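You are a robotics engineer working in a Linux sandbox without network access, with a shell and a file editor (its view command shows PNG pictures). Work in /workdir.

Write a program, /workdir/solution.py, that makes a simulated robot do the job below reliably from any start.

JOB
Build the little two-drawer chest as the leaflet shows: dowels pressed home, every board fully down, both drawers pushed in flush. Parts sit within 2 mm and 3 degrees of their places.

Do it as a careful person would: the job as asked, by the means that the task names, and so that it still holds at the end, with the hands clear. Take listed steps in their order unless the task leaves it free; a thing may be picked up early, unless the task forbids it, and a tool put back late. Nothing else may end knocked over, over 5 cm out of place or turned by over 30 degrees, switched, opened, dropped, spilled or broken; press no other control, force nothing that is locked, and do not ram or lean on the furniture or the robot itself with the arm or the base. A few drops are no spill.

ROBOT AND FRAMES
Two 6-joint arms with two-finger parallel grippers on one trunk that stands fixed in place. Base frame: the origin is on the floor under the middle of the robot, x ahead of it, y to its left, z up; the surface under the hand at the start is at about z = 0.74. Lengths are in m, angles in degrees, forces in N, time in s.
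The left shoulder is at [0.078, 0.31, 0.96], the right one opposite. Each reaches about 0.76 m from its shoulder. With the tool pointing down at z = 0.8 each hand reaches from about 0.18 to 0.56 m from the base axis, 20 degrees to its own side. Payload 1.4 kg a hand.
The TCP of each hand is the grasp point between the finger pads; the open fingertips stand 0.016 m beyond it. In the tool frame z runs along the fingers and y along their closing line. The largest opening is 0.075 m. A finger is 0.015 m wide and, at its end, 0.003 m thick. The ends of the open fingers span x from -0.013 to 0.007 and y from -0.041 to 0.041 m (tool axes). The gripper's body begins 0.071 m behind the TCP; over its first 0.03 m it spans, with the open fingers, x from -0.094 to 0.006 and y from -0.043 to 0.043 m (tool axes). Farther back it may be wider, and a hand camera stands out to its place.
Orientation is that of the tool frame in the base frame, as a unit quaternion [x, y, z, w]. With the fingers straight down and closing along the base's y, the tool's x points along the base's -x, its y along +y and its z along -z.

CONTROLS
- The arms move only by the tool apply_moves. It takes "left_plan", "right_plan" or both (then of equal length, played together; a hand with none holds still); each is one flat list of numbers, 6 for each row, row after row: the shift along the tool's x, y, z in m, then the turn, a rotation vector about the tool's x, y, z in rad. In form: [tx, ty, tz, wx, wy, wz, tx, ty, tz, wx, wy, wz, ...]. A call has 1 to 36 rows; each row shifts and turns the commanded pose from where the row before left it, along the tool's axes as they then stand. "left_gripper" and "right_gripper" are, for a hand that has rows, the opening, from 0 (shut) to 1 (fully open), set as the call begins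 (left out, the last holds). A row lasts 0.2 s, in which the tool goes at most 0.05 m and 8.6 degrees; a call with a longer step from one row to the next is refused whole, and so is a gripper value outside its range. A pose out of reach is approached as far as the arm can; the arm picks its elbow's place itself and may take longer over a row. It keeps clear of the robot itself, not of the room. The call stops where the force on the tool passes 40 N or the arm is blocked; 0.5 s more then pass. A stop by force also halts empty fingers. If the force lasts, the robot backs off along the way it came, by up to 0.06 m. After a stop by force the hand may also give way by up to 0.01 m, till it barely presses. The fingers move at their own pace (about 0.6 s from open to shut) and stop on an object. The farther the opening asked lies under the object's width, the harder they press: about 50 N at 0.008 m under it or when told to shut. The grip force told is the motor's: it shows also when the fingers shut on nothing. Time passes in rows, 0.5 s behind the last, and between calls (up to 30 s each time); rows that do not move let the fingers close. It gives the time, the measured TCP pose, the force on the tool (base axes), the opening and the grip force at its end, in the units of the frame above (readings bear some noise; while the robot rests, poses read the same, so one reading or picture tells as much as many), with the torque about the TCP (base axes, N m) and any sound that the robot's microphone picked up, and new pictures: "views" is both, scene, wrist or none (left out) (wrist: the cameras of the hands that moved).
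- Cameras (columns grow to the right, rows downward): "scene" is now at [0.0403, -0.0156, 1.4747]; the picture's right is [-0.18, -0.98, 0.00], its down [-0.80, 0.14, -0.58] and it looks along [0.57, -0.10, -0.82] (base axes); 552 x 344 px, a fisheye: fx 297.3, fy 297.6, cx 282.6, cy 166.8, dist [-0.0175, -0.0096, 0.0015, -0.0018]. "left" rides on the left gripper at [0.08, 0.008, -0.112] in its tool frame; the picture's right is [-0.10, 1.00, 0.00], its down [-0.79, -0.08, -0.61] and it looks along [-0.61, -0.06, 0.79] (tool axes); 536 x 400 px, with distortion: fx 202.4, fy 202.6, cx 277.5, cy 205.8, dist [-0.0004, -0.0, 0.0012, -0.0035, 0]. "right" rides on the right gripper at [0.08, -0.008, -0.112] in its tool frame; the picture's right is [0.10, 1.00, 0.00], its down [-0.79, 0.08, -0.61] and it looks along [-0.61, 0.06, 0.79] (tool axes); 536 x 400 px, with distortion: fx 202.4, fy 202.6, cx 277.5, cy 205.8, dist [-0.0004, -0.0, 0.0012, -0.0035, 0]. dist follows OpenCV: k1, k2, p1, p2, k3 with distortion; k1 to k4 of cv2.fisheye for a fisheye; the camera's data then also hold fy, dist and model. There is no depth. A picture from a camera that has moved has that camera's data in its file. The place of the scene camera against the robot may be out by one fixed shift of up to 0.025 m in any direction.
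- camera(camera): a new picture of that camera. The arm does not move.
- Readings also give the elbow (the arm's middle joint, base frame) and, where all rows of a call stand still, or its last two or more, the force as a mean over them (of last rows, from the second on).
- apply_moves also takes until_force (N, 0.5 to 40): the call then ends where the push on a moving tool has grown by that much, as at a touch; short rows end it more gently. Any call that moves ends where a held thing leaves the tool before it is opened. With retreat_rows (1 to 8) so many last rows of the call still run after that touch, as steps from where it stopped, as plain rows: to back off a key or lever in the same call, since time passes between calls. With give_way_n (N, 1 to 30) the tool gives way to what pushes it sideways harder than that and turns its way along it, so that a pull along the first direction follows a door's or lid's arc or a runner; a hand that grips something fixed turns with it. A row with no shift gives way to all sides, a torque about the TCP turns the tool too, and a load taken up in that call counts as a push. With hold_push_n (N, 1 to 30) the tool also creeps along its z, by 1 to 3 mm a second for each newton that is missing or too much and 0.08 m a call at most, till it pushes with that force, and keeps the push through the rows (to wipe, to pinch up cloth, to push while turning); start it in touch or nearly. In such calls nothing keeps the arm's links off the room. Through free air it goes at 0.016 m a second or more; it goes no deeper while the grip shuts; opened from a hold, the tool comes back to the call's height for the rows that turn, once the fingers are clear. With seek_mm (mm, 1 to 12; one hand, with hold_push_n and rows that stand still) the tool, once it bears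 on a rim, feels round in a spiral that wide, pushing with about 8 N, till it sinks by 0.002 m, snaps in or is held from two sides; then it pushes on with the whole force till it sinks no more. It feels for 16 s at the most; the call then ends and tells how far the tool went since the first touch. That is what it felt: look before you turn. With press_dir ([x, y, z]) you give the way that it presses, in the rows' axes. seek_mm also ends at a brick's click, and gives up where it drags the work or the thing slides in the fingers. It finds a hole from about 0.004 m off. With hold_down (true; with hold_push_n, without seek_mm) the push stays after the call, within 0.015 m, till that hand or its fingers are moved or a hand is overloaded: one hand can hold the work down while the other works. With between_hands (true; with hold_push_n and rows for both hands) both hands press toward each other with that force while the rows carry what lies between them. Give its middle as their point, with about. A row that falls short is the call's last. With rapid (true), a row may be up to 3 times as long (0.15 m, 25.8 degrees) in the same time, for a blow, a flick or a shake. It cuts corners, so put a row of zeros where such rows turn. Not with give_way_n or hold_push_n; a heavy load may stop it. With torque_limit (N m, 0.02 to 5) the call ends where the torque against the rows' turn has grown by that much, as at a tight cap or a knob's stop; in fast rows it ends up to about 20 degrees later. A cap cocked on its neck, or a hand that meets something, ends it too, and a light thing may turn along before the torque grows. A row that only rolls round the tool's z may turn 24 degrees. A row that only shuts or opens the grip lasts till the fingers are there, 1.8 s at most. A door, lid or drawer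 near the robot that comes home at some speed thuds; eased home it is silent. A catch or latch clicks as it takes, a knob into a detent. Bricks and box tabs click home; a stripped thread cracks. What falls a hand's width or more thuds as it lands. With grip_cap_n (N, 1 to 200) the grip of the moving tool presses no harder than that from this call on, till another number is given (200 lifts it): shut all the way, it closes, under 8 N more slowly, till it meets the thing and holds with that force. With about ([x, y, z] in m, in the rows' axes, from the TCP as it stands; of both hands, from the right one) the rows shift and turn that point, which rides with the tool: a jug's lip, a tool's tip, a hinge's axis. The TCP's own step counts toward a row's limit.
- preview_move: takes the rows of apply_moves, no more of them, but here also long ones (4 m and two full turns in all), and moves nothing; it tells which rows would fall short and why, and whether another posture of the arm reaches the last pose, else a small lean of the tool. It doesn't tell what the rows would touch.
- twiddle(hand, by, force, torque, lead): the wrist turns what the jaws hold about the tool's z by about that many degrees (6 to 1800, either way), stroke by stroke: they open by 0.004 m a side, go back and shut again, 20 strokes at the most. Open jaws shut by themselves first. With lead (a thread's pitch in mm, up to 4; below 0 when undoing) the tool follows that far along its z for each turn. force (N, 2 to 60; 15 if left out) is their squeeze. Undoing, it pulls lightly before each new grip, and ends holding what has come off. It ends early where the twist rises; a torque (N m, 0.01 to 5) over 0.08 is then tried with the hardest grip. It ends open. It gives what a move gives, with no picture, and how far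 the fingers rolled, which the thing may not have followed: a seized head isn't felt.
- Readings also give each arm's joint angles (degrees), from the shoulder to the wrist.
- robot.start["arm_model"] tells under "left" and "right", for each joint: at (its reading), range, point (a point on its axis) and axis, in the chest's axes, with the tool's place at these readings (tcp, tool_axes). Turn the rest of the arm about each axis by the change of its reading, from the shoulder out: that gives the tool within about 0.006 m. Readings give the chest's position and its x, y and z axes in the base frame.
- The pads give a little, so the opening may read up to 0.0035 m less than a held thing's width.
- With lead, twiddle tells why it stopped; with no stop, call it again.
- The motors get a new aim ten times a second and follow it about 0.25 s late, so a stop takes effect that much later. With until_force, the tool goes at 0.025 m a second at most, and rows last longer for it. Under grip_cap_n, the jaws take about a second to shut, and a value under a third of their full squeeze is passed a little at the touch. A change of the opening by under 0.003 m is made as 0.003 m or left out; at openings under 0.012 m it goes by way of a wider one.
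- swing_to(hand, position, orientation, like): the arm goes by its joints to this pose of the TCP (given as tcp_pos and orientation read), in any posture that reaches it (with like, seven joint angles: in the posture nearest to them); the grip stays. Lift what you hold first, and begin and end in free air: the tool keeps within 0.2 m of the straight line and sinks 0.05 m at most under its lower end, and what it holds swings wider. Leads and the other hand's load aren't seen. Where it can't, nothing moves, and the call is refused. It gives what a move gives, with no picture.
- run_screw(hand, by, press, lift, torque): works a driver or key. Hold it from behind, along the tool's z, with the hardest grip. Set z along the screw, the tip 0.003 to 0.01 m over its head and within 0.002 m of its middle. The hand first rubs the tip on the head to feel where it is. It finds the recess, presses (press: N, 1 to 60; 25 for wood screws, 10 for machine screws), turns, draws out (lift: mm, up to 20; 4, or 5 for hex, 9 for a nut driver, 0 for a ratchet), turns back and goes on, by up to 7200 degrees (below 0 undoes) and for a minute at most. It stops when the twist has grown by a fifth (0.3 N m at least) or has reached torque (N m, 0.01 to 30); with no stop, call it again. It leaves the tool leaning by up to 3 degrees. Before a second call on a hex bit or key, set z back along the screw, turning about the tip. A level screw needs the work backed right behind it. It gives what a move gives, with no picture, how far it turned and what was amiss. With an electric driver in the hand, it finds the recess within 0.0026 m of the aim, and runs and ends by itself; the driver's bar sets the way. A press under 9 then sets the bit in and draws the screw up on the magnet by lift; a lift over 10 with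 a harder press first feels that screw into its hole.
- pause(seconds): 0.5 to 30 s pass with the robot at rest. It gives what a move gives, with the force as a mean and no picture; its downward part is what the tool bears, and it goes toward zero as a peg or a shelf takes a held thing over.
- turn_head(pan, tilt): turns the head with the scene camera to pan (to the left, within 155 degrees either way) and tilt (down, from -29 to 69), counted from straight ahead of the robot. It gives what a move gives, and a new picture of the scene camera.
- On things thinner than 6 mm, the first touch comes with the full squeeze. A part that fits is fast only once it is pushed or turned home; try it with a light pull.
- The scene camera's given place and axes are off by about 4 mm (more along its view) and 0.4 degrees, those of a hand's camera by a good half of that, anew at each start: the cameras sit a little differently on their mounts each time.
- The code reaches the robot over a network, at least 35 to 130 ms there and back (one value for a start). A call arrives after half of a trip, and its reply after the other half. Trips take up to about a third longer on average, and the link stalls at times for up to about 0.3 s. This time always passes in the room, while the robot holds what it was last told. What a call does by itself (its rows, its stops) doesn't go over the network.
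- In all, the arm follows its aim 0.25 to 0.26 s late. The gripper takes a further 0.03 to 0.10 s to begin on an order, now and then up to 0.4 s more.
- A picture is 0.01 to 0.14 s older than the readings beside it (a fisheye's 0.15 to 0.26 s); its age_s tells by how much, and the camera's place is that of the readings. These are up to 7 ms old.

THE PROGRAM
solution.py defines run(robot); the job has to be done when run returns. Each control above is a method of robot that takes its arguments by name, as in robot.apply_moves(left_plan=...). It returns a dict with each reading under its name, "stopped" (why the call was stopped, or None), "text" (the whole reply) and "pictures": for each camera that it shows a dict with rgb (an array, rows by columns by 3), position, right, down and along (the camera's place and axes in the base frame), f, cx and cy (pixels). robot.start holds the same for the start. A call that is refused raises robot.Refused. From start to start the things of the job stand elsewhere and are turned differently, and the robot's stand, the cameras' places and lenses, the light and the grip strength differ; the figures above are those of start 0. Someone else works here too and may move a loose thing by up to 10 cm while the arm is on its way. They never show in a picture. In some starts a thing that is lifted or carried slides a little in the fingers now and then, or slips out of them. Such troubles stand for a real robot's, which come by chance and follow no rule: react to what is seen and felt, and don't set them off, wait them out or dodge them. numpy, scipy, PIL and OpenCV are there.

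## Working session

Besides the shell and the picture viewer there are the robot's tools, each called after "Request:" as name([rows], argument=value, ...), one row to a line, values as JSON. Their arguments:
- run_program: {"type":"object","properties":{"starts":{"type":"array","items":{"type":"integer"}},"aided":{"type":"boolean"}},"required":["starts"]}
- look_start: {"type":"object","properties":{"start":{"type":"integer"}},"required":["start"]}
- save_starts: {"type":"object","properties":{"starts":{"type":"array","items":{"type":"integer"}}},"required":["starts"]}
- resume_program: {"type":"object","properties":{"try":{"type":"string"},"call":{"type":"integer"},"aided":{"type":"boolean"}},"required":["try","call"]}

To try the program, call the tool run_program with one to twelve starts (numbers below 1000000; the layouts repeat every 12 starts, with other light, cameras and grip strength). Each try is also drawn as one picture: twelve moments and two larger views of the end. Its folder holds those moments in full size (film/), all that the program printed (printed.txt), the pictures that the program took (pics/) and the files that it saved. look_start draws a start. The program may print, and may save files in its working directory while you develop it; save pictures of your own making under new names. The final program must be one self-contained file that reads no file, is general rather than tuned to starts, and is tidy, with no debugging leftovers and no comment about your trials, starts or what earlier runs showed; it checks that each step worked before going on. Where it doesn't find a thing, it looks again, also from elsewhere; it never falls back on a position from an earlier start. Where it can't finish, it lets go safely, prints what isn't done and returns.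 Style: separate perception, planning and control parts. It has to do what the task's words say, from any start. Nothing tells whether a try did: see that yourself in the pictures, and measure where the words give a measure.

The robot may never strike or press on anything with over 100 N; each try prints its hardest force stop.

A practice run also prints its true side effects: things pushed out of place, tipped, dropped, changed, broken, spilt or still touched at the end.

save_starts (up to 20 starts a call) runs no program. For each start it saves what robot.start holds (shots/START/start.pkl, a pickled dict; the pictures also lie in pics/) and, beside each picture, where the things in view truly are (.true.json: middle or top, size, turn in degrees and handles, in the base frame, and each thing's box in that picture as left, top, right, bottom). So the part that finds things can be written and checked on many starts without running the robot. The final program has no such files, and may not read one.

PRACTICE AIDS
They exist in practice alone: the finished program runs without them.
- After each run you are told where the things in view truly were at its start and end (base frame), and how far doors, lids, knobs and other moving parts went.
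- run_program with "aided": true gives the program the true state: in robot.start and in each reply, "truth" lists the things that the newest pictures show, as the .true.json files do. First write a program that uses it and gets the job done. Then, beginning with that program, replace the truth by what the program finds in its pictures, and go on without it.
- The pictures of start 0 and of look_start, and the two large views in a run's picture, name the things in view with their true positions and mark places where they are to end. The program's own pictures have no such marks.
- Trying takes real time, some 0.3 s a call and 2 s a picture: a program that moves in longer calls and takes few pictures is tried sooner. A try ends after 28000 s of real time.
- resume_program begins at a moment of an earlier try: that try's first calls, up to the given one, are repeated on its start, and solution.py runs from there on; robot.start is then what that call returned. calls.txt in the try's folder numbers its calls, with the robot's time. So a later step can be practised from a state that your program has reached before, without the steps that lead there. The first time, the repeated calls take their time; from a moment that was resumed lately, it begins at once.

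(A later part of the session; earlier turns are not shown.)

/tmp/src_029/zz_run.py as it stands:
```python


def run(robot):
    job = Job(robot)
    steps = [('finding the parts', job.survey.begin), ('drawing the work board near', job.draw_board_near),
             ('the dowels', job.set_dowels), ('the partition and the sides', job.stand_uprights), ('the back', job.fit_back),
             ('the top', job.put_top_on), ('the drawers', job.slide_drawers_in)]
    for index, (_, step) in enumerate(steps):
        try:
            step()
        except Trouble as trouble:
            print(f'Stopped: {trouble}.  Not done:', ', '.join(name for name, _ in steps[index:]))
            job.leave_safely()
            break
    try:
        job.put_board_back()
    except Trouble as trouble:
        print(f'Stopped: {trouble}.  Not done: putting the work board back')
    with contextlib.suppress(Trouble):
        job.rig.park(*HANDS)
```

```bash
cd /workdir; tail -32 /tmp/mock4/log.txt | cut -c1-220 | head -24; for i in 0 1 3 5 6 7 8 9 10 11; do echo $i $(grep -c TROUBLE /tmp/mock$i/log.txt) $(grep "== slid" /tmp/mock$i/log.txt | awk '{print $7}' | tr -d '[,' | tr '\n' ' ') $(grep TROUBLE /tmp/mock$i/log.txt | cut -c1-70| head -3); done
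```

```text
    ~~~~^^
  File "/workdir/solution.py", line 3012, in <lambda>
    self.persist(lambda: self.bench.slide_board(self.next_stop(goal, least)), lambda: self.next_stop(goal, least) is None, 3, 6)
                         ~~~~~~~~~~~~~~~~~~~~~~^^^^^^^^^^^^^^^^^^^^^^^^^^^^^
  File "/workdir/solution.py", line 3141, in g
    r=f(self,*a,**k)
  File "/workdir/solution.py", line 2314, in slide_board
    openings = {hand: self.take_handle(hand, moved) for hand in HANDS}
                      ~~~~~~~~~~~~~~~~^^^^^^^^^^^^^
  File "/workdir/solution.py", line 2300, in take_handle
    self.rig.go(hand, raised(choice.tool, 0.05 if hand == 'right' else 0.075), choice.opening)
    ~~~~~~~~~~~^^^^^^^^^^^^^^^^^^^^^^^^^^^^^^^^^^^^^^^^^^^^^^^^^^^^^^^^^^^^^^^^^^^^^^^^^^^^^^^
  File "/workdir/solution.py", line 1867, in go
    self.travel(hand, tool, opening)
    ~~~~~~~~~~~^^^^^^^^^^^^^^^^^^^^^
  File "/workdir/solution.py", line 1859, in travel
    if not self.move(hand, self.cal.joints(hand, tool), opening, wary=True):
           ~~~~~~~~~^^^^^^^^^^^^^^^^^^^^^^^^^^^^^^^^^^^^^^^^^^^^^^^^^^^^^^^
  File "/workdir/solution.py", line 3141, in g
    r=f(self,*a,**k)
  File "/workdir/solution.py", line 1852, in move
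    self.follow({hand: path[1:]}, steps, opening)
    ~~~~~~~~~~~^^^^^^^^^^^^^^^^^^^^^^^^^^^^^^^^^^
  File "/workdir/solution.py", line 3141, in g
0 0 413.2 353.0 530.3
1 0 413.2 350.1 497.7
3 0 411.8 350.4 511.2
5 0 410.7 349.4 509.2
6 1 413.4 351.8 501.1 [798 1296s] TROUBLE the right hand finds no free way
7 0 413.6 350.9 484.5
8 0 412.8 350.5 510.9
9 0 413.2 350.1 497.7
10 0 412.9 350.5 497.7
11 0 411.9 370.1 546.7
```

```bash
cd /workdir; grep -v "^  " /tmp/mock4/log.txt | tail -22 | cut -c1-220; grep -B6 -A4 TROUBLE /tmp/mock6/log.txt | cut -c1-420
```

```text
[739 1212s] next_stop [350.0, 196.5] [350.0, 196.5] [np.float64(-1.1), np.float64(-0.4)]
[739 1212s] next_stop [350.0, 196.5] [350.0, 196.5] [np.float64(-1.1), np.float64(-0.4)]
[740 1216s]   ! {'left hand out of reach': '[21.8889 64.2932 31.2409 83.8732  0.0464 22.4387]'}
[740 1216s] TROUBLE left hand out of reach
[740 1216s] == recover 
[745 1222s] next_stop [350.0, 196.5] [350.0, 196.5] [np.float64(-1.1), np.float64(-0.4)]
[745 1222s] next_stop [350.0, 196.5] [350.0, 196.5] [np.float64(-1.1), np.float64(-0.4)]
[746 1224s]   ! {'left hand out of reach': '[23.0102 64.5628 30.327  84.6371  0.0317 22.9455]'}
[746 1224s] TROUBLE left hand out of reach
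[746 1224s] == recover 
[751 1229s] next_stop [350.0, 196.5] [350.0, 196.5] [np.float64(-1.1), np.float64(-0.4)]
[751 1229s] next_stop [350.0, 196.5] [350.0, 196.5] [np.float64(-1.1), np.float64(-0.4)]
[752 1231s]   ! {'left hand out of reach': '[23.9829 64.8976 29.4981 85.3221  0.0189 23.3851]'}
[752 1231s] TROUBLE left hand out of reach
[752 1231s] == recover 
[756 1235s] next_stop [350.0, 196.5] [350.0, 196.5] [np.float64(-1.1), np.float64(-0.4)]
[756 1235s] next_stop [350.0, 196.5] [350.0, 196.5] [np.float64(-1.1), np.float64(-0.4)]
[757 1236s]   ! {'left hand out of reach': '[22.8449 64.5058 30.4679 84.5207  0.0339 22.8707]'}
[757 1236s] TROUBLE left hand out of reach
[757 1236s] Traceback (most recent call last):
Trouble: left hand out of reach

[787 1273s] == set_down right side ([-139.3, -30.2, 40.0], [0.0, 0.0, 120.0])
[789 1283s] wary r [-88.1, -19.0, 229.5]
[793 1290s] settle r [0.7, 0.3, -1.5]
[794 1291s] hover right side ([-223.5, -29.9, 44.5], [-0.0, 0.0, 119.9]) (None,) q [28.0, 5.0, 136.0, 38.0, -24.0, 90.0]
[796 1294s] fingers r 26.0 26.0 tip [-129.4, -46.0, 89.2]
[798 1296s] == take right side ([-138.6, -29.9, 40.0], [0.0, 0.0, 119.9]) (None,) right -1.6 [-38.5, 0.0, 69.1] [ 0.47  0.   -0.88]
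[798 1296s] TROUBLE the right hand finds no free way
[798 1296s] route right [ 28.   0. 132.  47. -25.  90.] [ 41.  -5. 125.  52. -27. -75.] least 0.005270933527052403 [-119.4, -63.3, 159.1] [[10.9, 20.2, 20.2, 20.2], [6.3, 6.3, 6.3, 6.3]]
[798 1296s] == recover 
[801 1301s] == take right side ([-138.6, -29.9, 40.0], [0.0, 0.0, 119.9]) (None,) right -1.6 [-38.5, 0.0, 69.1] [ 0.47  0.   -0.88]
[803 1316s] wary r [-113.6, -61.0, 216.2]
```

```bash
cd /workdir; wc -l src/*.py; cat src/k_board.py
```

```text
   118 src/a_geometry.py
   171 src/b_kit.py
   148 src/c_arm.py
   391 src/d_vision.py
    97 src/e_calibration.py
   235 src/f_search.py
   167 src/g_grips.py
   405 src/h_planner.py
   232 src/i_control.py
   194 src/j_survey.py
   182 src/k_board.py
   264 src/l_dowels.py
   184 src/m_carcass.py
   147 src/n_drawers.py
   118 src/z_job.py
    19 src/zz_run.py
  3072 total


# ======================================================================================
# The job: handling parts, and bringing the work within reach
# ======================================================================================

IN_HAND = spread(1.2, 0.3, 1.2, 0.5, 2, 0.4)


class Bench:
    """Takes hold of parts and moves them about."""

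    def __init__(self, survey):
        self.survey, self.rig, self.world, self.cal, self.plan = survey, survey.rig, survey.world, survey.cal, survey.plan

    def line_up(self, hand, aim, gap, point=TIP_MIDDLE, way=UP, within=0.0008, turn=DEG, tries=4):
        """Brings a hand, under the cameras' eyes, to a gap short of the pose that the aim gives by the latest pictures."""
        for _ in range(3):
            self.rig.settle(hand, shifted(aim(), gap * way), point, within, tries, way, turn)
            self.rig.look(hand)
            if self.world.chest.lost:
                raise Trouble('the chest is not where it was')
            if self.rig.is_at(hand, shifted(aim(), gap * way), point, 1.5 * within, way, 1.5 * turn):
                break

    def grip(self, hand, *widths):
        """Shuts the fingers, and checks that they have stopped on something of one of these widths."""
        width = self.rig.set_fingers(hand, 0)
        if not any(max(wanted - 0.004, 0.001) < width < wanted + 0.0025 for wanted in widths):
            raise Trouble(f'the {hand} fingers have missed their hold')
        return width

    def check_hold(self, part, doubt=IN_HAND):
        """Measures how a part sits in the fingers, even if it has swung round between them."""
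        part.doubt(doubt, self.rig.tool(part.hand))
        pictures, seen = self.rig.look(part.hand)
        if self.rig.arms[part.hand].width < 0.001:
            raise Trouble(f'the {part.name} has slipped from the fingers')
        if part.lost:
            tool = self.rig.tool(part.hand)
            swung = [tool @ pose(R=rot_y(angle * DEG)) @ part.grip for angle in range(-60, 61, 8)]
            place = track_down(pictures[0], part, self.world.besides(part), swung, spread(4, 4, 4, 3, 3, 3))
            part.grip, part.lost = part.grip if place is None else inverse(tool) @ place, False
            self.rig.carry()
        return part in seen

    def take(self, part, choice, errand=None):
        """Grips a wall of a part from above and lifts the part clear."""
        hand = choice.hand
        self.rig.go(hand, raised(part.pose @ choice.tool, 0.05), choice.opening)
        part.stir(0.7)
        if part not in self.rig.look(hand)[1]:
            part.lost = True
            raise Trouble(f'the {part.name} is not where it was')
        self.line_up(hand, lambda: part.pose @ choice.tool, 0.028, within=0.0012)
        self.rig.glide(hand, part.pose @ choice.tool)
        self.rig.settle(hand, part.pose @ choice.tool, within=0.0015, tries=2)
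        self.rig.look(hand)
        self.pinch(part, choice)
        part.taken_from, part.errand, part.base = part.pose, errand, None
        self.lift(part)
        self.check_hold(part)

    def lift(self, part):
        """Raises a held part until it is out of whatever guides it."""
        for _ in range(3):
            self.rig.rise(part.hand, 0.03)
            if Solids(self.plan.things()).distance(apply(part.pose, part.shell())).min() > 0.002:
                break

    def pinch(self, part, choice):
        """Shuts the fingers on a wall, which draws it in line with them."""
        self.grip(choice.hand, choice.width)
        off = step_between(choice.tool, inverse(part.pose) @ self.rig.tool(choice.hand))
        part.hand, part.grip = choice.hand, inverse(choice.tool @ step_pose(off * [1, 0, 1, 0, 1, 0]))

    def pass_on(self, part, choice):
        """Has the other hand take a held wall from above."""
        giver, taker = part.hand, choice.hand
        self.bring(part, self.plan.rendezvous(part, choice))
        self.rig.travel(taker, raised(part.pose @ choice.tool, 0.05), choice.opening + 0.006)
        for gap in (0.028, 0.028, 0):
            self.rig.look(*HANDS)
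            self.rig.settle(taker, raised(part.pose @ choice.tool, gap), within=0.0015, tries=3)
        self.pinch(part, choice)
        self.rig.set_fingers(giver, choice.opening + 0.006)
        self.rig.rise(giver, 0.04)
        self.rig.park(giver)
        self.check_hold(part)

    def hover(self, part, base, place, point=(0, 0, 0), way=UP, within=0.0008, turn=0.4 * DEG, tries=7):
        """Lines up a point of a held part with a place in the frame of a base."""
        self.line_up(part.hand, lambda: base.pose @ place @ inverse(part.grip), 0, apply(part.grip, point), way, within, turn, tries)

    def bring(self, part, place):
        self.rig.go(part.hand, place @ inverse(part.grip))
        self.check_hold(part)

    def set_down(self, part, place):
        hand = part.hand
        self.bring(part, raised(place, 0.025))
        self.hover(part, self.world.board, raised(place, 0.006), within=0.002, turn=DEG, tries=4)
        self.rig.glide(hand, raised(place, -0.0015) @ inverse(part.grip), 0.003)
        self.rig.release(hand, self.rig.arms[hand].width + 0.012)
        part.rest(place[2, 3])
        self.rig.rise(hand, 0.04)
        self.rig.look(hand)

    def deliver(self, part):
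        """Sets a part down at the end of its errand; should that fail, its errand is to go back."""
        place, part.errand = part.errand, part.taken_from
        self.set_down(part, place)

    def fetch(self, part, last_grips, goals, grips=None, stages=()):
        """Takes up a part so that it can go through its goals, and sets it down for a new grip where that is needed."""
        for _ in range(4):
            choice, stage = self.plan.transfer(part, last_grips, goals, grips or last_grips, stages)
            if not choice:
                break
            self.take(part, choice, stage)
            if stage is None:
                return
            self.deliver(part)
        raise Trouble(f'no hand can bring the {part.name} to its place')

    def push_down(self, point, force):
        """Presses on a point with the shut fingers."""
        choice = self.plan.either(touches(point + 0.008 * UP, -UP), [np.eye(4)])
        if not choice:
            raise Trouble('no hand can press there')
        self.rig.go(choice.hand, raised(choice.tool, 0.015), 0.0)
        self.line_up(choice.hand, lambda: choice.tool, -0.003, within=0.0015)
        self.rig.press(choice.hand, force, rows=20)
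        self.rig.relax(choice.hand)
        self.rig.rise(choice.hand, 0.035)

    def take_handle(self, hand, moved):
        for _ in range(3):
            choice = self.plan.handle(hand, moved)
            if not choice:
                raise Trouble(f'the {hand} hand finds no hold on the work board')
            self.rig.go(hand, raised(choice.tool, 0.05 if hand == 'right' else 0.075), choice.opening)
            self.survey.update_dowels(self.rig.look(hand)[0][0])
            if Space(self.plan.things()).leeway(choice.tool, choice.opening) > 0.002:
                break
        self.rig.settle(hand, raised(choice.tool, 0.05 if hand == 'right' else 0.075), within=0.002)
        self.line_up(hand, lambda: choice.tool, 0.014, within=0.0012)
        self.rig.glide(hand, choice.tool)
        self.grip(hand, choice.width)
        return choice.opening

    def slide_board(self, goal):
        """Slides the work board with both hands to a pose in the base frame."""
        start = self.cal.board()
        moved = inverse(start) @ goal
        openings = {hand: self.take_handle(hand, moved) for hand in HANDS}
        first = {hand: self.rig.tool(hand) for hand in HANDS}
        way = unit(moved[:3, 3])
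        forces = {hand: 6 * way + 4 * UP for hand in HANDS}
        try:
            for _ in range(20):
                left_over = max((apply(moved, first[hand][:3, 3]) - self.rig.tool(hand)[:3, 3]) @ way for hand in HANDS)
                if left_over < 0.005:
                    break
                ends = {hand: shifted(moved @ first[hand], -max(left_over - 0.02, 0) * way) for hand in HANDS}
                self.rig.follow({hand: self.rig.course(hand, raised(end, (self.rig.tool(hand) - end)[2, 3]), forces[hand])
                                 for hand, end in ends.items()}, 0.006)
                # Pushing along the table also drives the soft arms up or down; they are kept lifting a little.
                forces = {hand: 0.7 * np.clip(self.rig.arms[hand].force[2] + 3, -15, 15) * UP for hand in HANDS}
        finally:
            self.rig.relax(*HANDS)
            before, after = (np.array([tools[hand][:3, 3] * [1, 1, 0] for hand in HANDS])
                             for tools in (first, {hand: self.rig.tool(hand) for hand in HANDS}))
            R = rot_z(np.diff([np.arctan2(*(ends[0] - ends[1])[1::-1]) for ends in (before, after)])[0])
            self.survey.shift_board(start @ pose(after.mean(axis=0) - R @ before.mean(axis=0), R), 4 * MM, 0.7 * DEG)
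            self.world.dowels = []
            for hand in HANDS:
                self.rig.set_fingers(hand, openings[hand])
            for hand in HANDS:
                self.rig.rise(hand, 0.09, 0.012)
            for hand in HANDS:
                self.rig.look(hand)
```

```bash
cd /workdir; cat src/h_planner.py
```

```text
# ======================================================================================
# Planning: room to move, routes, grasps, meetings of the hands, and views
# ======================================================================================

class Space:
    """Tells how far a hand, with what it carries, stays from some obstacles."""

    BOXES = make_hand('', 0, None).boxes
    HAND = np.vstack([surface(lo, hi, min(0.005 + 0.2 * (TIP - hi[2]), 0.017)) for lo, hi, _ in BOXES])
    OPENS = np.vstack([np.tile([0, np.sign(lo[1] + hi[1]) / 2, 0], (len(surface(lo, hi, min(0.005 + 0.2 * (TIP - hi[2]), 0.017))), 1))
                       for lo, hi, _ in BOXES])

    def __init__(self, obstacles, load=None):
        self.solids = Solids(obstacles)
        self.points, self.opens = self.HAND, self.OPENS
        self.margin = 0.03 * (TIP - self.HAND[:, 2])
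        if load:
            carried = apply(load.grip, load.shell())
            self.points, self.opens = np.vstack([self.points, carried]), np.vstack([self.opens, 0 * carried])
            self.margin = np.r_[self.margin, np.zeros(len(carried))]

    def cloud(self, tools, opening):
        return apply(tools, self.points + np.asarray(opening)[..., None, None] * self.opens)

    def clearance(self, tools, opening, far=0.035):
        return (self.solids.distance(self.cloud(tools, opening), far) - self.margin).min(axis=-1)

    def leeway(self, tools, opening):
        """How far off sideways a hand may be when it comes down to these poses."""
        lower = np.zeros(self.margin.shape + (3,))
        lower[:, 2] = self.margin
        return np.min([(self.solids.distance(self.cloud(raised(tools, up), opening) - lower, 0.01, 8) - self.margin / 2).min(axis=-1)
                       for up in (0, 0.025)], axis=0)


def safety(leeway):
    """A score for the room to be off: 0 if ample, less if tight, falling fast once there is none."""
    return np.interp(leeway / MM, [-100, -2, 0, 1, 2, 3, 4], [-300, -16, -8, -4.5, -2, -0.6, 0])


def comfort(q):
    """A score for joint angles: 0 well inside their limits, less near them or at full stretch, minus infinity beyond."""
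    room, stretch = joint_room(q), np.maximum(55 - q[..., 2] / DEG, 0)
    return np.where(room > 0, 3 * np.sqrt(np.clip(room / (12 * DEG), 0, 1)) - 3 - 0.03 * stretch, -np.inf)


class Choice:
    """A chosen way to hold something, or a stroke with its end; the tool's pose is in the frame of the grips it came from."""

    def __init__(self, score=-np.inf, hand=None, tool=None, opening=0.0, width=0.0, end=None):
        self.score, self.hand, self.tool, self.opening, self.width, self.end = score, hand, tool, opening, width, end

    def __bool__(self):
        return bool(self.score > -14)


def best_of(choices):
    return max(choices, key=lambda choice: choice.score, default=Choice())


def other(hand):
    return HANDS[1 - HANDS.index(hand)]


def drawer_places(spacing, turns):
    """Poses at which a drawer rests safely on the board."""
    return [pose((x, y, 0), rot_z(turn)) @ pose((-0.055, 0, 0)) for turn in turns
            for x in np.arange(-0.15, 0.151, spacing) for y in np.arange(-0.324, 0.325, spacing)]


class Planner:
    def __init__(self, world, cal, arms, lenses):
        self.world, self.cal, self.arms, self.lenses = world, cal, arms, lenses
        self.random = np.random.default_rng(0)

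    def tool(self, hand):
        return self.cal.tool(hand, self.arms[hand].q, self.arms[hand].sense)

    def hand(self, hand):
        return make_hand(hand, self.arms[hand].width, self.tool(hand))

    def things(self, ignore=()):
        """All that stands on the table."""
        return [part for part in [self.world.room, *self.world.parts()] if not part.hand and part not in ignore]

    def space(self, hand):
        """The room that a hand has now, with its load, among the things and the other hand."""
        beside = [part for part in (self.hand(other(hand)), self.world.load(other(hand))) if part]
        return Space(self.things() + beside, self.world.load(hand))

    def near(self, hand, tool):
        """Whether the other hand is near a pose of this one, or near its way there."""
        way = np.linspace(self.tool(hand)[:3, 3], tool[:3, 3], 6)
        return np.linalg.norm((way - self.tool(other(hand))[:3, 3])[:, :2], axis=1).min() < 0.3

    def apart(self, hand, joints, beside=None):
        """The least room between the arms while one goes through some joint angles, and the other stays or goes through its own."""
        others = [skeleton(q, other(hand)) for q in ([self.arms[other(hand)].q] if beside is None else beside)]
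        return min(elbow_room(one, another) for one in (skeleton(q, hand) for q in joints) for another in others)

    def withdrawal(self, hand):
        """A pose a few centimetres off to which a hand gets clear of everything by the freest way."""
        tool = self.tool(hand)
        ways = unit([UP + back * -tool[:3, 2] + aside * tool[:3, 0] + 1e-3 for back in (0, 1, 4) for aside in (0, -1, 1, -3, 3)])
        tools = np.array([[shifted(tool, length * way) for way in ways] for length in (0.006, 0.018, 0.035)])
        clear = self.space(hand).clearance(tools, self.arms[hand].width, 0.02).sum(axis=0)
        return tools[-1, np.argmax(clear + 0.01 * ways[:, 2] + np.minimum(joint_room(self.cal.joints(hand, tools[-1])), 0))]

    def ease(self, hand, tools, rise=0.03):
        """The comfort of the joints at some tool poses and above them."""
        return np.minimum(comfort(self.cal.joints(hand, tools)), comfort(self.cal.joints(hand, raised(tools, rise))) + 1)

    def lifted(self, hand, q, height):
        """Joint angles that put the tool higher, drawn in and tilted as far as that takes."""
        tool = self.cal.tool(hand, q)
        outward = self.cal.board()[:3, :3].T @ [np.cos(q[0]), np.sin(q[0]), 0]
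        options = [pose(tool[:3, 3] + height * ([0, 0, 1] - inward * outward),
                        rot_about(tilt * DEG * np.cross(outward, [0, 0, 1])) @ tool[:3, :3])
                   for tilt in (0, 8, 16, 26, 38) for inward in (0, 0.4, 1)]
        joints = self.cal.joints(hand, np.array(options))
        return joints[np.argmax(joint_room(joints) > min(0, joint_room(q)))]

    def route(self, hand, goal, opening):
        """Joint angles along a free way to the goal, and the clearance at each."""
        start, space = self.arms[hand].q, self.space(hand)
        ends = space.clearance(self.cal.tool(hand, np.array([start, goal])), opening).min() - 0.001
        apart = min(self.apart(hand, [start, goal]) - 0.002, 0)
        ups = [[[self.lifted(hand, q, h) for h in (0.025, 0.05, 0.09, 0.13)[:n]] for n in range(5)] for q in (start, goal)]
        ways = [[start, *a, *b[::-1], goal] for a in ups[0] for b in ups[1]]
        for _ in range(30):
            a, b = (up[self.random.integers(1, 5)] for up in ups)
            via = (a[-1] + b[-1]) / 2 + self.random.normal([0, -10, -5, 0, 0, 0], [12, 12, 15, 20, 15, 20]) * DEG
            ways.append([start, *a, np.clip(via, JOINT_LOW, JOINT_HIGH), *b[::-1], goal])
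        levers = np.array([0.4, 0.4, 0.35, 0.25, 0.18, 0.12])
        lengths = [np.linalg.norm(np.diff(way, axis=0) * levers, axis=1) for way in ways]
        best, lowest = None, np.inf
        for i in np.argsort([length.sum() for length in lengths]):
            if lengths[i].sum() < lowest and np.all(np.isfinite(ways[i])):
                path = np.vstack([start] + [np.linspace(a, b, int(length / 0.015) + 2)[1:]
                                            for a, b, length in zip(ways[i], ways[i][1:], lengths[i])])
                clear = space.clearance(self.cal.tool(hand, path), opening)
                cost = lengths[i].sum() * (1 + 25 * np.mean(np.square(np.maximum(1 - clear / 0.025, 0))))
                cost += 1000 * max(min(ends, 0.004) - clear.min(), 0) + 60 * max(min(ends, 0.015) - clear.min(), 0)
                if clear.min() > min(ends, 0.001) and cost < lowest and self.apart(hand, path[::2]) > apart:
                    best, lowest = (path, clear), cost
        if best is None:
            raise Trouble(f'the {hand} hand finds no free way')
        return best

    def choose(self, hand, grips, places, ignore=()):
        """The best of the grips for a part that is to be taken or left at each of some places."""
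        tools = np.array(places)[:, None] @ grips.tools
        scores = grips.merits + self.ease(hand, tools).sum(axis=0)
        space, best = Space(self.things(ignore)), Choice()
        order = np.argsort(-scores)
        for batch in np.array_split(order, len(order) // 12 + 1):
            if len(batch) and scores[batch[0]] > max(best.score, -14):
                rated = scores[batch] + safety(space.leeway(tools[:, batch], grips.opening).min(axis=0))
                best = best_of([best, Choice(rated.max(), hand, grips.tools[batch[rated.argmax()]], grips.opening, grips.width)])
        return best

    def either(self, grips, places, ignore=()):
        return best_of([self.choose(hand, grips, places, ignore) for hand in HANDS])

    def vacant(self, part, places):
        """Those of some places where a part would stand free."""
        around, shell = Solids(self.things([part])), part.shell()
        return (place for place in places if around.distance(apply(raised(place, 0.003), shell), 0.01, 4).min() > 0.008)

    def asides(self, part, point):
        """Places, the nearest first, where a drawer or the loose top is out of the way of a point, and grips for taking it there."""
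        if part is self.world.top:
            grips, places = TOP_GRIPS, [pose((x, y, 0.025)) for x in (-0.13, -0.115, -0.1, -0.085) for y in np.arange(-0.05, 0.051, 0.01)]
        else:
            grips, places = DRAWER_GRIPS, drawer_places(0.012, heading(part.pose) + np.array([0, -20, 20, -45, 45]) * DEG)
        steps = np.array([step_between(part.pose, place) for place in places]) * [1, 1, 0, 0, 0, 0.06]
        gaps = Solids([part]).distance(apply(part.pose @ inverse(np.array(places)), point), 0.07)
        tried, lengths = [part.pose], np.linalg.norm(steps, axis=1)
        for place in self.vacant(part, [places[i] for i in np.argsort(lengths - 3 * gaps) if lengths[i] < 0.2]):
            if len(tried) <= 12 and min(np.linalg.norm((place - known)[:2, 3]) for known in tried) > 0.019:
                tried.append(place)
                choice = self.either(grips, [part.pose, place], [part])
                if choice.score > -5:
                    yield place, choice

    def landing_level(self, part):
        """The level on which a part comes to rest if it falls from where it is."""
        around, upright = Solids(self.things([part])), pose([*part.pose[:2, 3], 0], rot_z(heading(part.pose)))
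        levels = np.arange(part.pose[2, 3], TABLE * MM, -MM)
        gaps = around.distance(apply(upright, part.shell()) + levels[:, None, None] * UP, 0.01).min(axis=1)
        return levels[np.argmax(gaps < 0)] if np.any(gaps < 0) else TABLE * MM

    def handle(self, hand, moved):
        """The best hold on the work board for a hand that is to go along with it."""
        room, choices = Space([self.world.room]), []
        for grips in map(copy.copy, HANDLES[hand]):
            ends = moved @ grips.tools
            grips.merits = grips.merits / 3 + self.ease(hand, ends) + safety(room.clearance(raised(ends, 0.03), grips.opening) - 0.02)
            choices.append(self.choose(hand, grips, [np.eye(4)]))
        return best_of(choices)

    def relay(self, giver, part, grips, goals):
        """Two grips, back to back, for a long wall: one to take it up, and one for the other hand to take it through its goals."""
        along, pairs = grips.tools[:, 0, 3], [(Choice(), Choice())]
        outward = grips.tools[:, 0, 0] * along > 0
        for least in (0.04, 0.06, 0.08, 0.095):
            first = self.choose(giver, grips.only(outward & (along < -least)), [part.pose], [part])
            if first:
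                apart = Space([make_hand(giver, grips.opening, first.tool)]).clearance(grips.tools, grips.opening) > 0.015
                pairs.append((first, self.choose(other(giver), grips.only(outward & (along > 0) & apart), goals, [part])))
        return max(pairs, key=lambda pair: pair[0].score / 3 + pair[1].score)

    def rendezvous(self, part, choice):
        """Where a held part is best offered to the other hand, upright."""
        draws = self.random.uniform([-0.15, -0.25, 0.04, -np.pi], [0.15, 0.25, 0.16, np.pi], (4000, 4))
        places = np.array([pose(draw[:3], rot_z(draw[3])) for draw in draws])
        giving, taking = places @ inverse(part.grip), places @ choice.tool
        rooms = [joint_room(self.cal.joints(hand, tools))
                 for hand, tools in ((part.hand, giving), (choice.hand, taking), (choice.hand, raised(taking, 0.05)))]
        giver, taker = Space(self.things(), part), Space(self.things())
        for i in np.argsort(-np.min(rooms, axis=0))[:300]:
            if min(room[i] for room in rooms) > 0 and min(giver.clearance(giving[i], 0.01), taker.clearance(taking[i], 0.02)) > 0.02:
                return places[i]
        raise Trouble(f'the hands find no place to pass the {part.name}')

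    def transfer(self, part, last_grips, goals, grips, stages):
        """The grip that takes a part through its goals or, if none does well, to a stage where it is taken anew."""
        direct = self.either(last_grips, [part.pose, *goals], [part])
        if direct.score > -2.5 or not stages:
            return direct, None

        def rough(ways, places):
            return max((ways.merits + self.ease(hand, np.array(places)[:, None] @ ways.tools).sum(axis=0)).max() for hand in HANDS)

        best = direct.score, direct, None
        for stage in sorted(self.vacant(part, stages), key=lambda stage: -rough(grips, [part.pose, stage]) - rough(last_grips, [stage, *goals]))[:6]:
            first = self.either(grips, [part.pose, stage], [part])
            score = first.score / 3 + self.either(last_grips, [stage, *goals], [part]).score - 1.5
            best = max(best, (score, first, stage), key=lambda option: option[0])
        return best[1:]

    def search(self, hand, make, low, high, ignore):
        """The best of a family of grips or strokes, by a random search that narrows round the good ones."""
        space = Space(self.things(ignore))
        settings, kept = self.random.uniform(low, high, (500, len(low))), []
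        for width in (0.1, 0.06, 0.04, 0.02, 0):
            tools, openings, tolerances, merits = (np.array(column) for column in zip(*map(make, settings)))
            scores = merits + self.ease(hand, tools).min(axis=1)
            hopeful = np.argsort(-scores - safety(tolerances))[:70 if kept else 160]
            hopeful = hopeful[np.isfinite(scores[hopeful])]
            if len(hopeful):
                leeways = np.minimum(space.leeway(tools[hopeful], openings[hopeful, None]).min(axis=1), tolerances[hopeful])
                kept += zip(scores[hopeful] + safety(leeways), settings[hopeful], tools[hopeful], openings[hopeful])
            kept = sorted(kept, key=lambda entry: -entry[0])[:round(4 + 80 * width)]
            if not kept:
                return Choice()
            parents = np.array([entry[1] for entry in kept])[self.random.integers(len(kept), size=100)]
            reach = width * np.minimum(np.subtract(high, low), 2)
            settings = np.clip(parents + self.random.normal(size=parents.shape) * reach, low, high)
        score, _, tools, opening = kept[0]
        return Choice(score, hand, tools[0], opening, end=tools[-1])

    def squeeze(self, hand, dowel, ignore=()):
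        """The best way for a hand to take a lying dowel at all."""
        return self.search(hand, lambda settings: squeeze_grip(dowel, settings), [-3.5, -28 * DEG, -10 * DEG, -0.008, -0.003, 0.004],
                           [3.5, 50 * DEG, 10 * DEG, 0.008, 0.003, 0.011], [dowel, *ignore])

    def nudge(self, hand, dowel):
        """The best stroke to rake a lying dowel nearer, if it is far off, or else to push it clear of other things."""
        middle, beside = dowel.pose[:3, 3], Solids(self.things([dowel])[1:])
        outward = {arm: (middle - apply(inverse(self.cal.board()), SHOULDER[arm]))[:2] for arm in HANDS}

        def rake(settings):
            swing, tilt, side = settings
            tools = rake_stroke(dowel, np.arctan2(*outward[hand][::-1]) + swing, tilt, np.copysign(1, side))
            return tools, 0.0, 0.004, -abs(swing) / (15 * DEG) - abs(tilt / DEG - 54) / 6

        def push(settings):
            azimuth, tilt, side, aside = settings
            tools = nudge_stroke(dowel, azimuth, tilt, np.sign(side) * 75 * DEG + side * 25 * DEG, aside)
            # Room that is gained only after more such strokes counts for less.
            strokes = np.arange(0, 7.1, 0.5)
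            rooms = beside.distance(middle + 0.004 * UP + np.outer(NUDGE * strokes, unit((tools[1] - tools[0])[:3, 3])), 0.03, 20)
            gains = (rooms - rooms[0]) / NUDGE
            open_ = np.minimum.accumulate(gains) > -0.08
            gain = np.max(gains * np.interp(strokes, [0, 1, 1.5, 7], [0, 1, 0.5, 0.25]), where=open_, initial=0) if open_[2] else -1
            merit = np.interp(gain, [-1, 0.1, 0.3, 1], [-30, -12, -6, 0]) - 8 * abs(tools[0, 2, 0]) - abs(aside) / 0.003
            return tools, 0.0, 0.004, merit

        if min(map(np.linalg.norm, outward.values())) > 0.64:
            return self.search(hand, rake, [-25 * DEG, 40 * DEG, -1], [25 * DEG, 59 * DEG, 1], [dowel])
        return self.search(hand, push, [-3.5, 0, -1, -0.0025], [3.5, 54 * DEG, 1, 0.0025], [dowel])

    def laying(self, dowel, picker):
        """The tool pose for letting go of a held dowel on the loose top, and its place there, where a hand can take it by one end."""
        spots = apply(self.world.top.pose, [(x, y, 0.015) for x in (-0.03, -0.01, 0.01) for y in np.arange(-0.09, 0.1, 0.03)])
        ends = np.vstack([apply(dowel.grip, dowel.rounds[0][0]), TIP_CORNERS])
        turns = [tool_axes(azimuth * DEG, tilt * DEG) for azimuth in range(0, 360, 15) for tilt in range(-24, 57, 8)]
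        tools = np.array([pose(spot - np.r_[R[:2] @ dowel.grip[:3, 3], (ends @ R[2]).min()], R)
                          for R in turns for spot in spots if spot[0] > RAILS[0] * MM])
        held = tools @ dowel.grip
        scores = self.ease(dowel.hand, tools) - 8 * np.abs(held[:, 2, 2]) + tools[:, 2, 2] ** 2 - 1
        space, best = Space(self.things()), (-14, None, None)
        for i in np.argsort(-scores)[:400]:
            if scores[i] > best[0]:
                place = pose([*held[i, :2, 3], spots[0, 2] + 0.004], rot_z(np.arctan2(held[i, 1, 2], held[i, 0, 2])) @ rot_y(np.pi / 2))
                picks = free_end_grips(place).tools
                # The dowel may come to rest a little off its place.
                score = scores[i] + np.max(self.ease(picker, picks) + safety(space.leeway(picks, 0.018) - 0.005))
                score += safety(space.leeway(raised(tools[i], 0.005), self.arms[dowel.hand].width + 0.01) - 0.003)
                best = max(best, (score, tools[i], place), key=lambda option: option[0])
        if best[1] is None:
            raise Trouble('there is no room to lay the dowel down')
        return best[1:]

    def meeting(self, dowel, leans, overlap):
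        """Poses of giver and taker for passing a held dowel, and the taker's lean; the overlap shrinks if it must."""
        giver, taker = dowel.hand, other(dowel.hand)
        hands, space = Space([make_hand(giver, 0.016, np.eye(4))]), Space(self.things())
        for overlap in np.arange(overlap, 0.008, -0.001):
            offsets = np.vstack([spun(dowel.grip @ FLIP) @ inverse(axial_grip(lean, overlap)) for lean in leans])
            gaps = (hands.solids.distance(hands.cloud(offsets, 0.018)) - 5 * hands.margin).min(axis=1)
            if np.sum(gaps > 0.0015) >= 4:
                break
        side = 1 if giver == 'left' else -1
        low, high = np.array([[0.32, -0.15, 0.86, -110, -10, -110], [0.5, 0.15, 1.06, 10, 100, 110]])
        draws = self.random.uniform(low, high, (3000, 6))
        for width in (0.08, 0.03, 0):
            tools = inverse(self.cal.board()) @ np.array([
                pose(d[:3], tool_axes(side * d[3] * DEG, d[4] * DEG, d[5] * DEG)) for d in draws])[:, None]
            takers = tools @ offsets
            scores = np.where(gaps > 0, 400 * np.minimum(gaps, 0.003), -np.inf) - 8 * tools[..., 2, 3]
            scores += comfort(self.cal.joints(taker, shifted(takers, 0.05 * (tools @ dowel.grip)[..., :3, 2])))
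            for hand, T in ((giver, tools), (taker, takers)):
                q, camera = self.cal.joints(hand, T), T @ inverse(self.cal.fingers[hand])
                scores += comfort(q) - np.nan_to_num(np.abs(q[..., 4]) + 0.3 * np.abs(q[..., 5]))
                scores += np.minimum(-camera[..., 2, 2], 0.4)
                scores += 60 * np.minimum(np.minimum(camera[..., 2, 3], apply(T, -TOOL)[..., 2] - 0.03) - 0.13, 0)
            parents = draws[np.argsort(-scores.max(axis=1))[:30]]
            draws = np.clip(np.repeat(parents, 25, axis=0) + self.random.normal(size=(750, 6)) * width * (high - low), low, high)
        for flat in np.argsort(-scores, axis=None)[:2000:5]:
            i, j = np.unravel_index(flat, scores.shape)
            if np.isfinite(scores[i, j]) and space.clearance(np.array([tools[i, 0], takers[i, j]]), 0.02, 0.06).min() > 0.025:
                return tools[i, 0], takers[i, j], leans[j * len(leans) // len(offsets)]
        return None

    def viewpoints(self, hand, points, weights, obstacles):
        """Free tool poses whose camera frames some weighted points, and the points' worth from there; the best come first."""
        count, base = 700, self.cal.board()
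        aims = points[self.random.choice(len(points), count, p=weights / weights.sum())]
        draws = self.random.uniform([-70, -10, -100, 0.12], [70, 55, 100, 0.27], (count, 4))
        seat = inverse(self.cal.fingers[hand])
        tools = []
        for aim, (swing, tilt, roll, distance) in zip(aims, draws):
            outward = aim - apply(inverse(base), SHOULDER[hand])
            R = tool_axes(np.arctan2(outward[1], outward[0]) + swing * DEG, tilt * DEG, roll * DEG)
            ray = unit([*self.random.uniform([-0.8, -0.6], [0.8, 0.6]), 1])
            tools.append(pose(aim - R @ apply(seat, distance * ray), R))
        tools = np.array(tools)
        joints = self.cal.joints(hand, tools)
        tools, joints = (values[joint_room(joints) > 3 * DEG] for values in (tools, joints))
        local = apply(inverse(tools @ seat), points)
        framed = np.all(np.abs(local[..., :2]) < [1.15, 0.85] * local[..., 2:], axis=-1)
        worth = framed * weights * np.minimum(1, 0.18 / np.maximum(np.linalg.norm(local, axis=-1), 0.01)) ** 2
        worth *= np.exp(-0.15 * np.linalg.norm(joints - self.arms[hand].q, axis=1))[:, None]
        space = Space(obstacles, self.world.load(hand))
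        for i in np.argsort(-worth.sum(axis=1)):
            if space.clearance(tools[i], self.arms[hand].width) > 0.02:
                yield tools[i], worth[i]

    def view(self, hand, points, weights, floor):
        """The tool pose over a floor whose camera shows most of some weighted points, and how much that is."""
        best = None, 0
        options = (option for option in self.viewpoints(hand, points, weights, self.things()) if option[0][2, 3] > floor)
        for tool, worth in itertools.islice(options, 40):
            if worth.sum() <= best[1]:
                break
            eye = (tool @ inverse(self.cal.fingers[hand]))[:3, 3]
            solids = Solids(self.things()[1:] + [make_hand(hand, self.arms[hand].width, tool)])
            gain = worth[solids.cast(eye, points - eye)[0] > 0.98].sum()
            if gain > best[1]:
                best = tool, gain
        return best

    def vantage(self, hand, part, way=()):
        """The tool pose whose camera best tells how a part stands to the chest, and the doubt that is left.

        It keeps clear of the hand that holds the part, on their way through some places.
        """
        tools = [place @ inverse(part.grip) for place in (part.pose, *way)] if part.hand else []
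        tools += [raised(tool, 0.045) for tool in tools[-1:]]
        busy = [make_hand(part.hand, 0.03, tool) for tool in tools]
        joints = [q for q in (self.cal.joints(part.hand, tool) for tool in tools) if np.all(np.isfinite(q))]
        own, chest = (apply(thing.pose, thing.shell(0.04)) for thing in (part, self.world.chest))
        points = np.vstack([own, chest[np.argsort(Solids([part]).distance(chest, 0.2))[:len(own)]]])
        lens, best = copy.copy(self.lenses[hand]), (None, np.inf)
        options = self.viewpoints(hand, points, np.ones(len(points)), self.things() + busy + list(map(part.at, (part.pose, *way))))
        options = (tool for tool, _ in options if not joints or self.apart(hand, [self.cal.joints(hand, tool)], joints) > 0.03)
        for tool in itertools.islice(options, 50):
            lens.pose = tool @ inverse(self.cal.fingers[hand])
            blockers = self.things([part, self.world.chest]) + busy[:1] + [make_hand(hand, self.arms[hand].width, tool)]
            best = min(best, (tool, foresee(lens, part, self.world.chest, blockers)), key=lambda option: option[1])
        return best
```

```bash
cd /workdir; cat src/z_job.py src/zz_run.py; cat dev/ed.py; cat dev/mk.sh dev/mk_all.sh dev/y3.py
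```

```text
# ======================================================================================
# The job as a whole
# ======================================================================================

# Where the work board's middle is wanted, ahead of the robot; after the longest pull it still lies safely on the table.
DOWEL_DISTANCE, CARCASS_DISTANCE, LONGEST_PULL = 0.405, 0.35, 0.18


class Job:
    def __init__(self, robot):
        self.world = World()
        self.rig = Rig(robot, self.world)
        self.survey = Survey(self.rig)
        self.bench = Bench(self.survey)
        self.dowelling, self.carcass, self.drawers = Dowelling(self.bench), Carcass(self.bench), Drawers(self.bench)
        self.origin = None

    def persist(self, step, done, setbacks=6, rounds=12):
        """Repeats a step until it is done, and sets things straight after each trouble."""
        for _ in range(rounds):
            if done():
                return
            try:
                if self.world.lost():
                    self.survey.relocate()
                for part in self.world.parts():
                    if part.hand and part.errand is not None:
                        self.bench.deliver(part)
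                step()
            except MISHAPS:
                setbacks -= 1
                if setbacks < 0:
                    raise
                self.recover()
        if not done():
            raise Trouble('the step makes no headway')

    def recover(self):
        """Frees the hands, the empty ones first, and finds out what has become of their loads."""
        if self.rig.onlooker:
            with contextlib.suppress(*MISHAPS):
                self.rig.park(self.rig.onlooker)
        for hand in sorted(HANDS, key=lambda hand: bool(self.world.load(hand))):
            arm, load = self.rig.arms[hand], self.world.load(hand)
            if load and arm.width < 0.001:
                self.write_off(load)
            with contextlib.suppress(*MISHAPS):
                self.rig.relax(hand)
                if not self.world.load(hand) and arm.gripping:
                    self.rig.set_fingers(hand, arm.width + 0.01)
                bulky = self.world.load(hand) not in (None, *self.world.dowels)
                if not bulky and self.rig.plan.space(hand).clearance(self.rig.tool(hand), arm.width) < 0.01:
                    self.rig.glide(hand, self.rig.plan.withdrawal(hand))

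    def write_off(self, load):
        """Notes that a part has fallen from the fingers."""
        load.hand = load.errand = None
        if load in self.world.dowels:
            self.world.dowels.remove(load)
        else:
            load.rest(self.rig.plan.landing_level(load))
            load.lost = True

    def next_stop(self, goal, least):
        """The pose nearest to a goal to which the hands can slide the work board with holds that score enough; None if that is hardly a move."""
        here = self.rig.cal.board()
        distance = np.linalg.norm((goal - here)[:2, 3])
        for length in np.arange(distance, 0.014, -0.006):
            place = blend(here, goal, length / distance)
            if all(self.rig.plan.handle(hand, inverse(here) @ place).score > least for hand in HANDS):
                return place
        return None

    def slide_board(self, goal, least=-4):
        self.persist(lambda: self.bench.slide_board(self.next_stop(goal, least)), lambda: self.next_stop(goal, least) is None, 3, 6)

    def draw_board_near(self, distance):
        self.origin = self.rig.cal.board() if self.origin is None else self.origin
        self.slide_board(shifted(self.origin, [-np.clip(self.origin[0, 3] - distance, 0, LONGEST_PULL), 0, 0]))

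    def set_dowels(self):
        self.draw_board_near(DOWEL_DISTANCE)
        self.persist(self.dowelling.advance, lambda: not self.dowelling.empty, 14, 90)

    def stand_uprights(self):
        self.draw_board_near(CARCASS_DISTANCE)
        for upright in self.world.uprights:
            self.persist(lambda: self.carcass.stand(upright), lambda: upright.home)

    def fit_back(self):
        self.draw_board_near(CARCASS_DISTANCE)
        self.persist(self.carcass.fit_back, lambda: self.world.back.home)

    def put_top_on(self):
        self.persist(self.carcass.cap, lambda: self.world.top.home)

    def slide_drawers_in(self):
        self.persist(self.drawers.advance, lambda: not self.drawers.empty, 8, 30)

    def put_board_back(self):
        if self.origin is not None:
            for least in (-4, -12):
                self.slide_board(self.origin, least)
                if np.linalg.norm((self.origin - self.rig.cal.board())[:2, 3]) < 0.025:
                    return
            raise Trouble('the hands find no hold on the work board')

    def leave_safely(self):
        """Puts down whatever the hands still hold."""
        for hand in HANDS:
            with contextlib.suppress(*MISHAPS):
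                load = self.world.load(hand)
                if load in self.world.dowels:
                    self.dowelling.lay_out(load)
                elif load:
                    self.bench.set_down(load, load.taken_from)


def run(robot):
    job = Job(robot)
    steps = [('finding the parts', job.survey.begin), ('the dowels', job.set_dowels), ('the partition and the sides', job.stand_uprights),
             ('the back', job.fit_back), ('the top', job.put_top_on), ('the drawers', job.slide_drawers_in)]
    for index, (_, step) in enumerate(steps):
        try:
            step()
        except MISHAPS as trouble:
            print(f'Stopped: {trouble}.  Not done:', ', '.join(name for name, _ in steps[index:]))
            job.leave_safely()
            break
    try:
        job.put_board_back()
    except MISHAPS as trouble:
        print(f'Stopped: {trouble}.  Not done: putting the work board back')
    with contextlib.suppress(*MISHAPS):
        job.rig.park(*HANDS)
def sub(f,a,b):
    f='/workdir/'+f; s=open(f).read(); assert a in s,(f,a); open(f,'w').write(s.replace(a,b,1))
def cut(f,a,b,new):
    f='/workdir/'+f; s=open(f).read(); i=s.index(a); j=s.index(b,i) if b else len(s); open(f,'w').write(s[:i]+new+s[j:])
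import glob as _g
for _f in _g.glob('/workdir/src/[a-z]_*.py'): globals()[_f.split('/')[-1][0].upper()]='src/'+_f.split('/')[-1]
#!/bin/bash
# usage: mk.sh files... : dev build of solution.py
cd /workdir; cat src/[a-z]_*.py dev/dbg.py dev/probe.py dev/hooks.py "$@" > solution.py; python3 -m py_compile solution.py
#!/bin/bash
cd /workdir; dev/mk.sh dev/y3.py; (timeout 570 python3 dev/mock.py 0 1 2 3 4 5 > /tmp/m1.txt 2>&1 & timeout 570 python3 dev/mock.py 6 7 8 9 10 11 > /tmp/m2.txt 2>&1; wait); cat /tmp/m1.txt /tmp/m2.txt | grep -v '^ \|^$' | sed 's/draw_board_near/near/;s/set_dowels/dow/;s/stand_uprights/up/;s/slide_drawers_in/drw/;s/put_//g' | cut -c1-200
def run(robot): stages(robot,['set_dowels','stand_uprights','fit_back','put_top_on','slide_drawers_in','put_board_back',lambda j:j.rig.park(*HANDS)])
```

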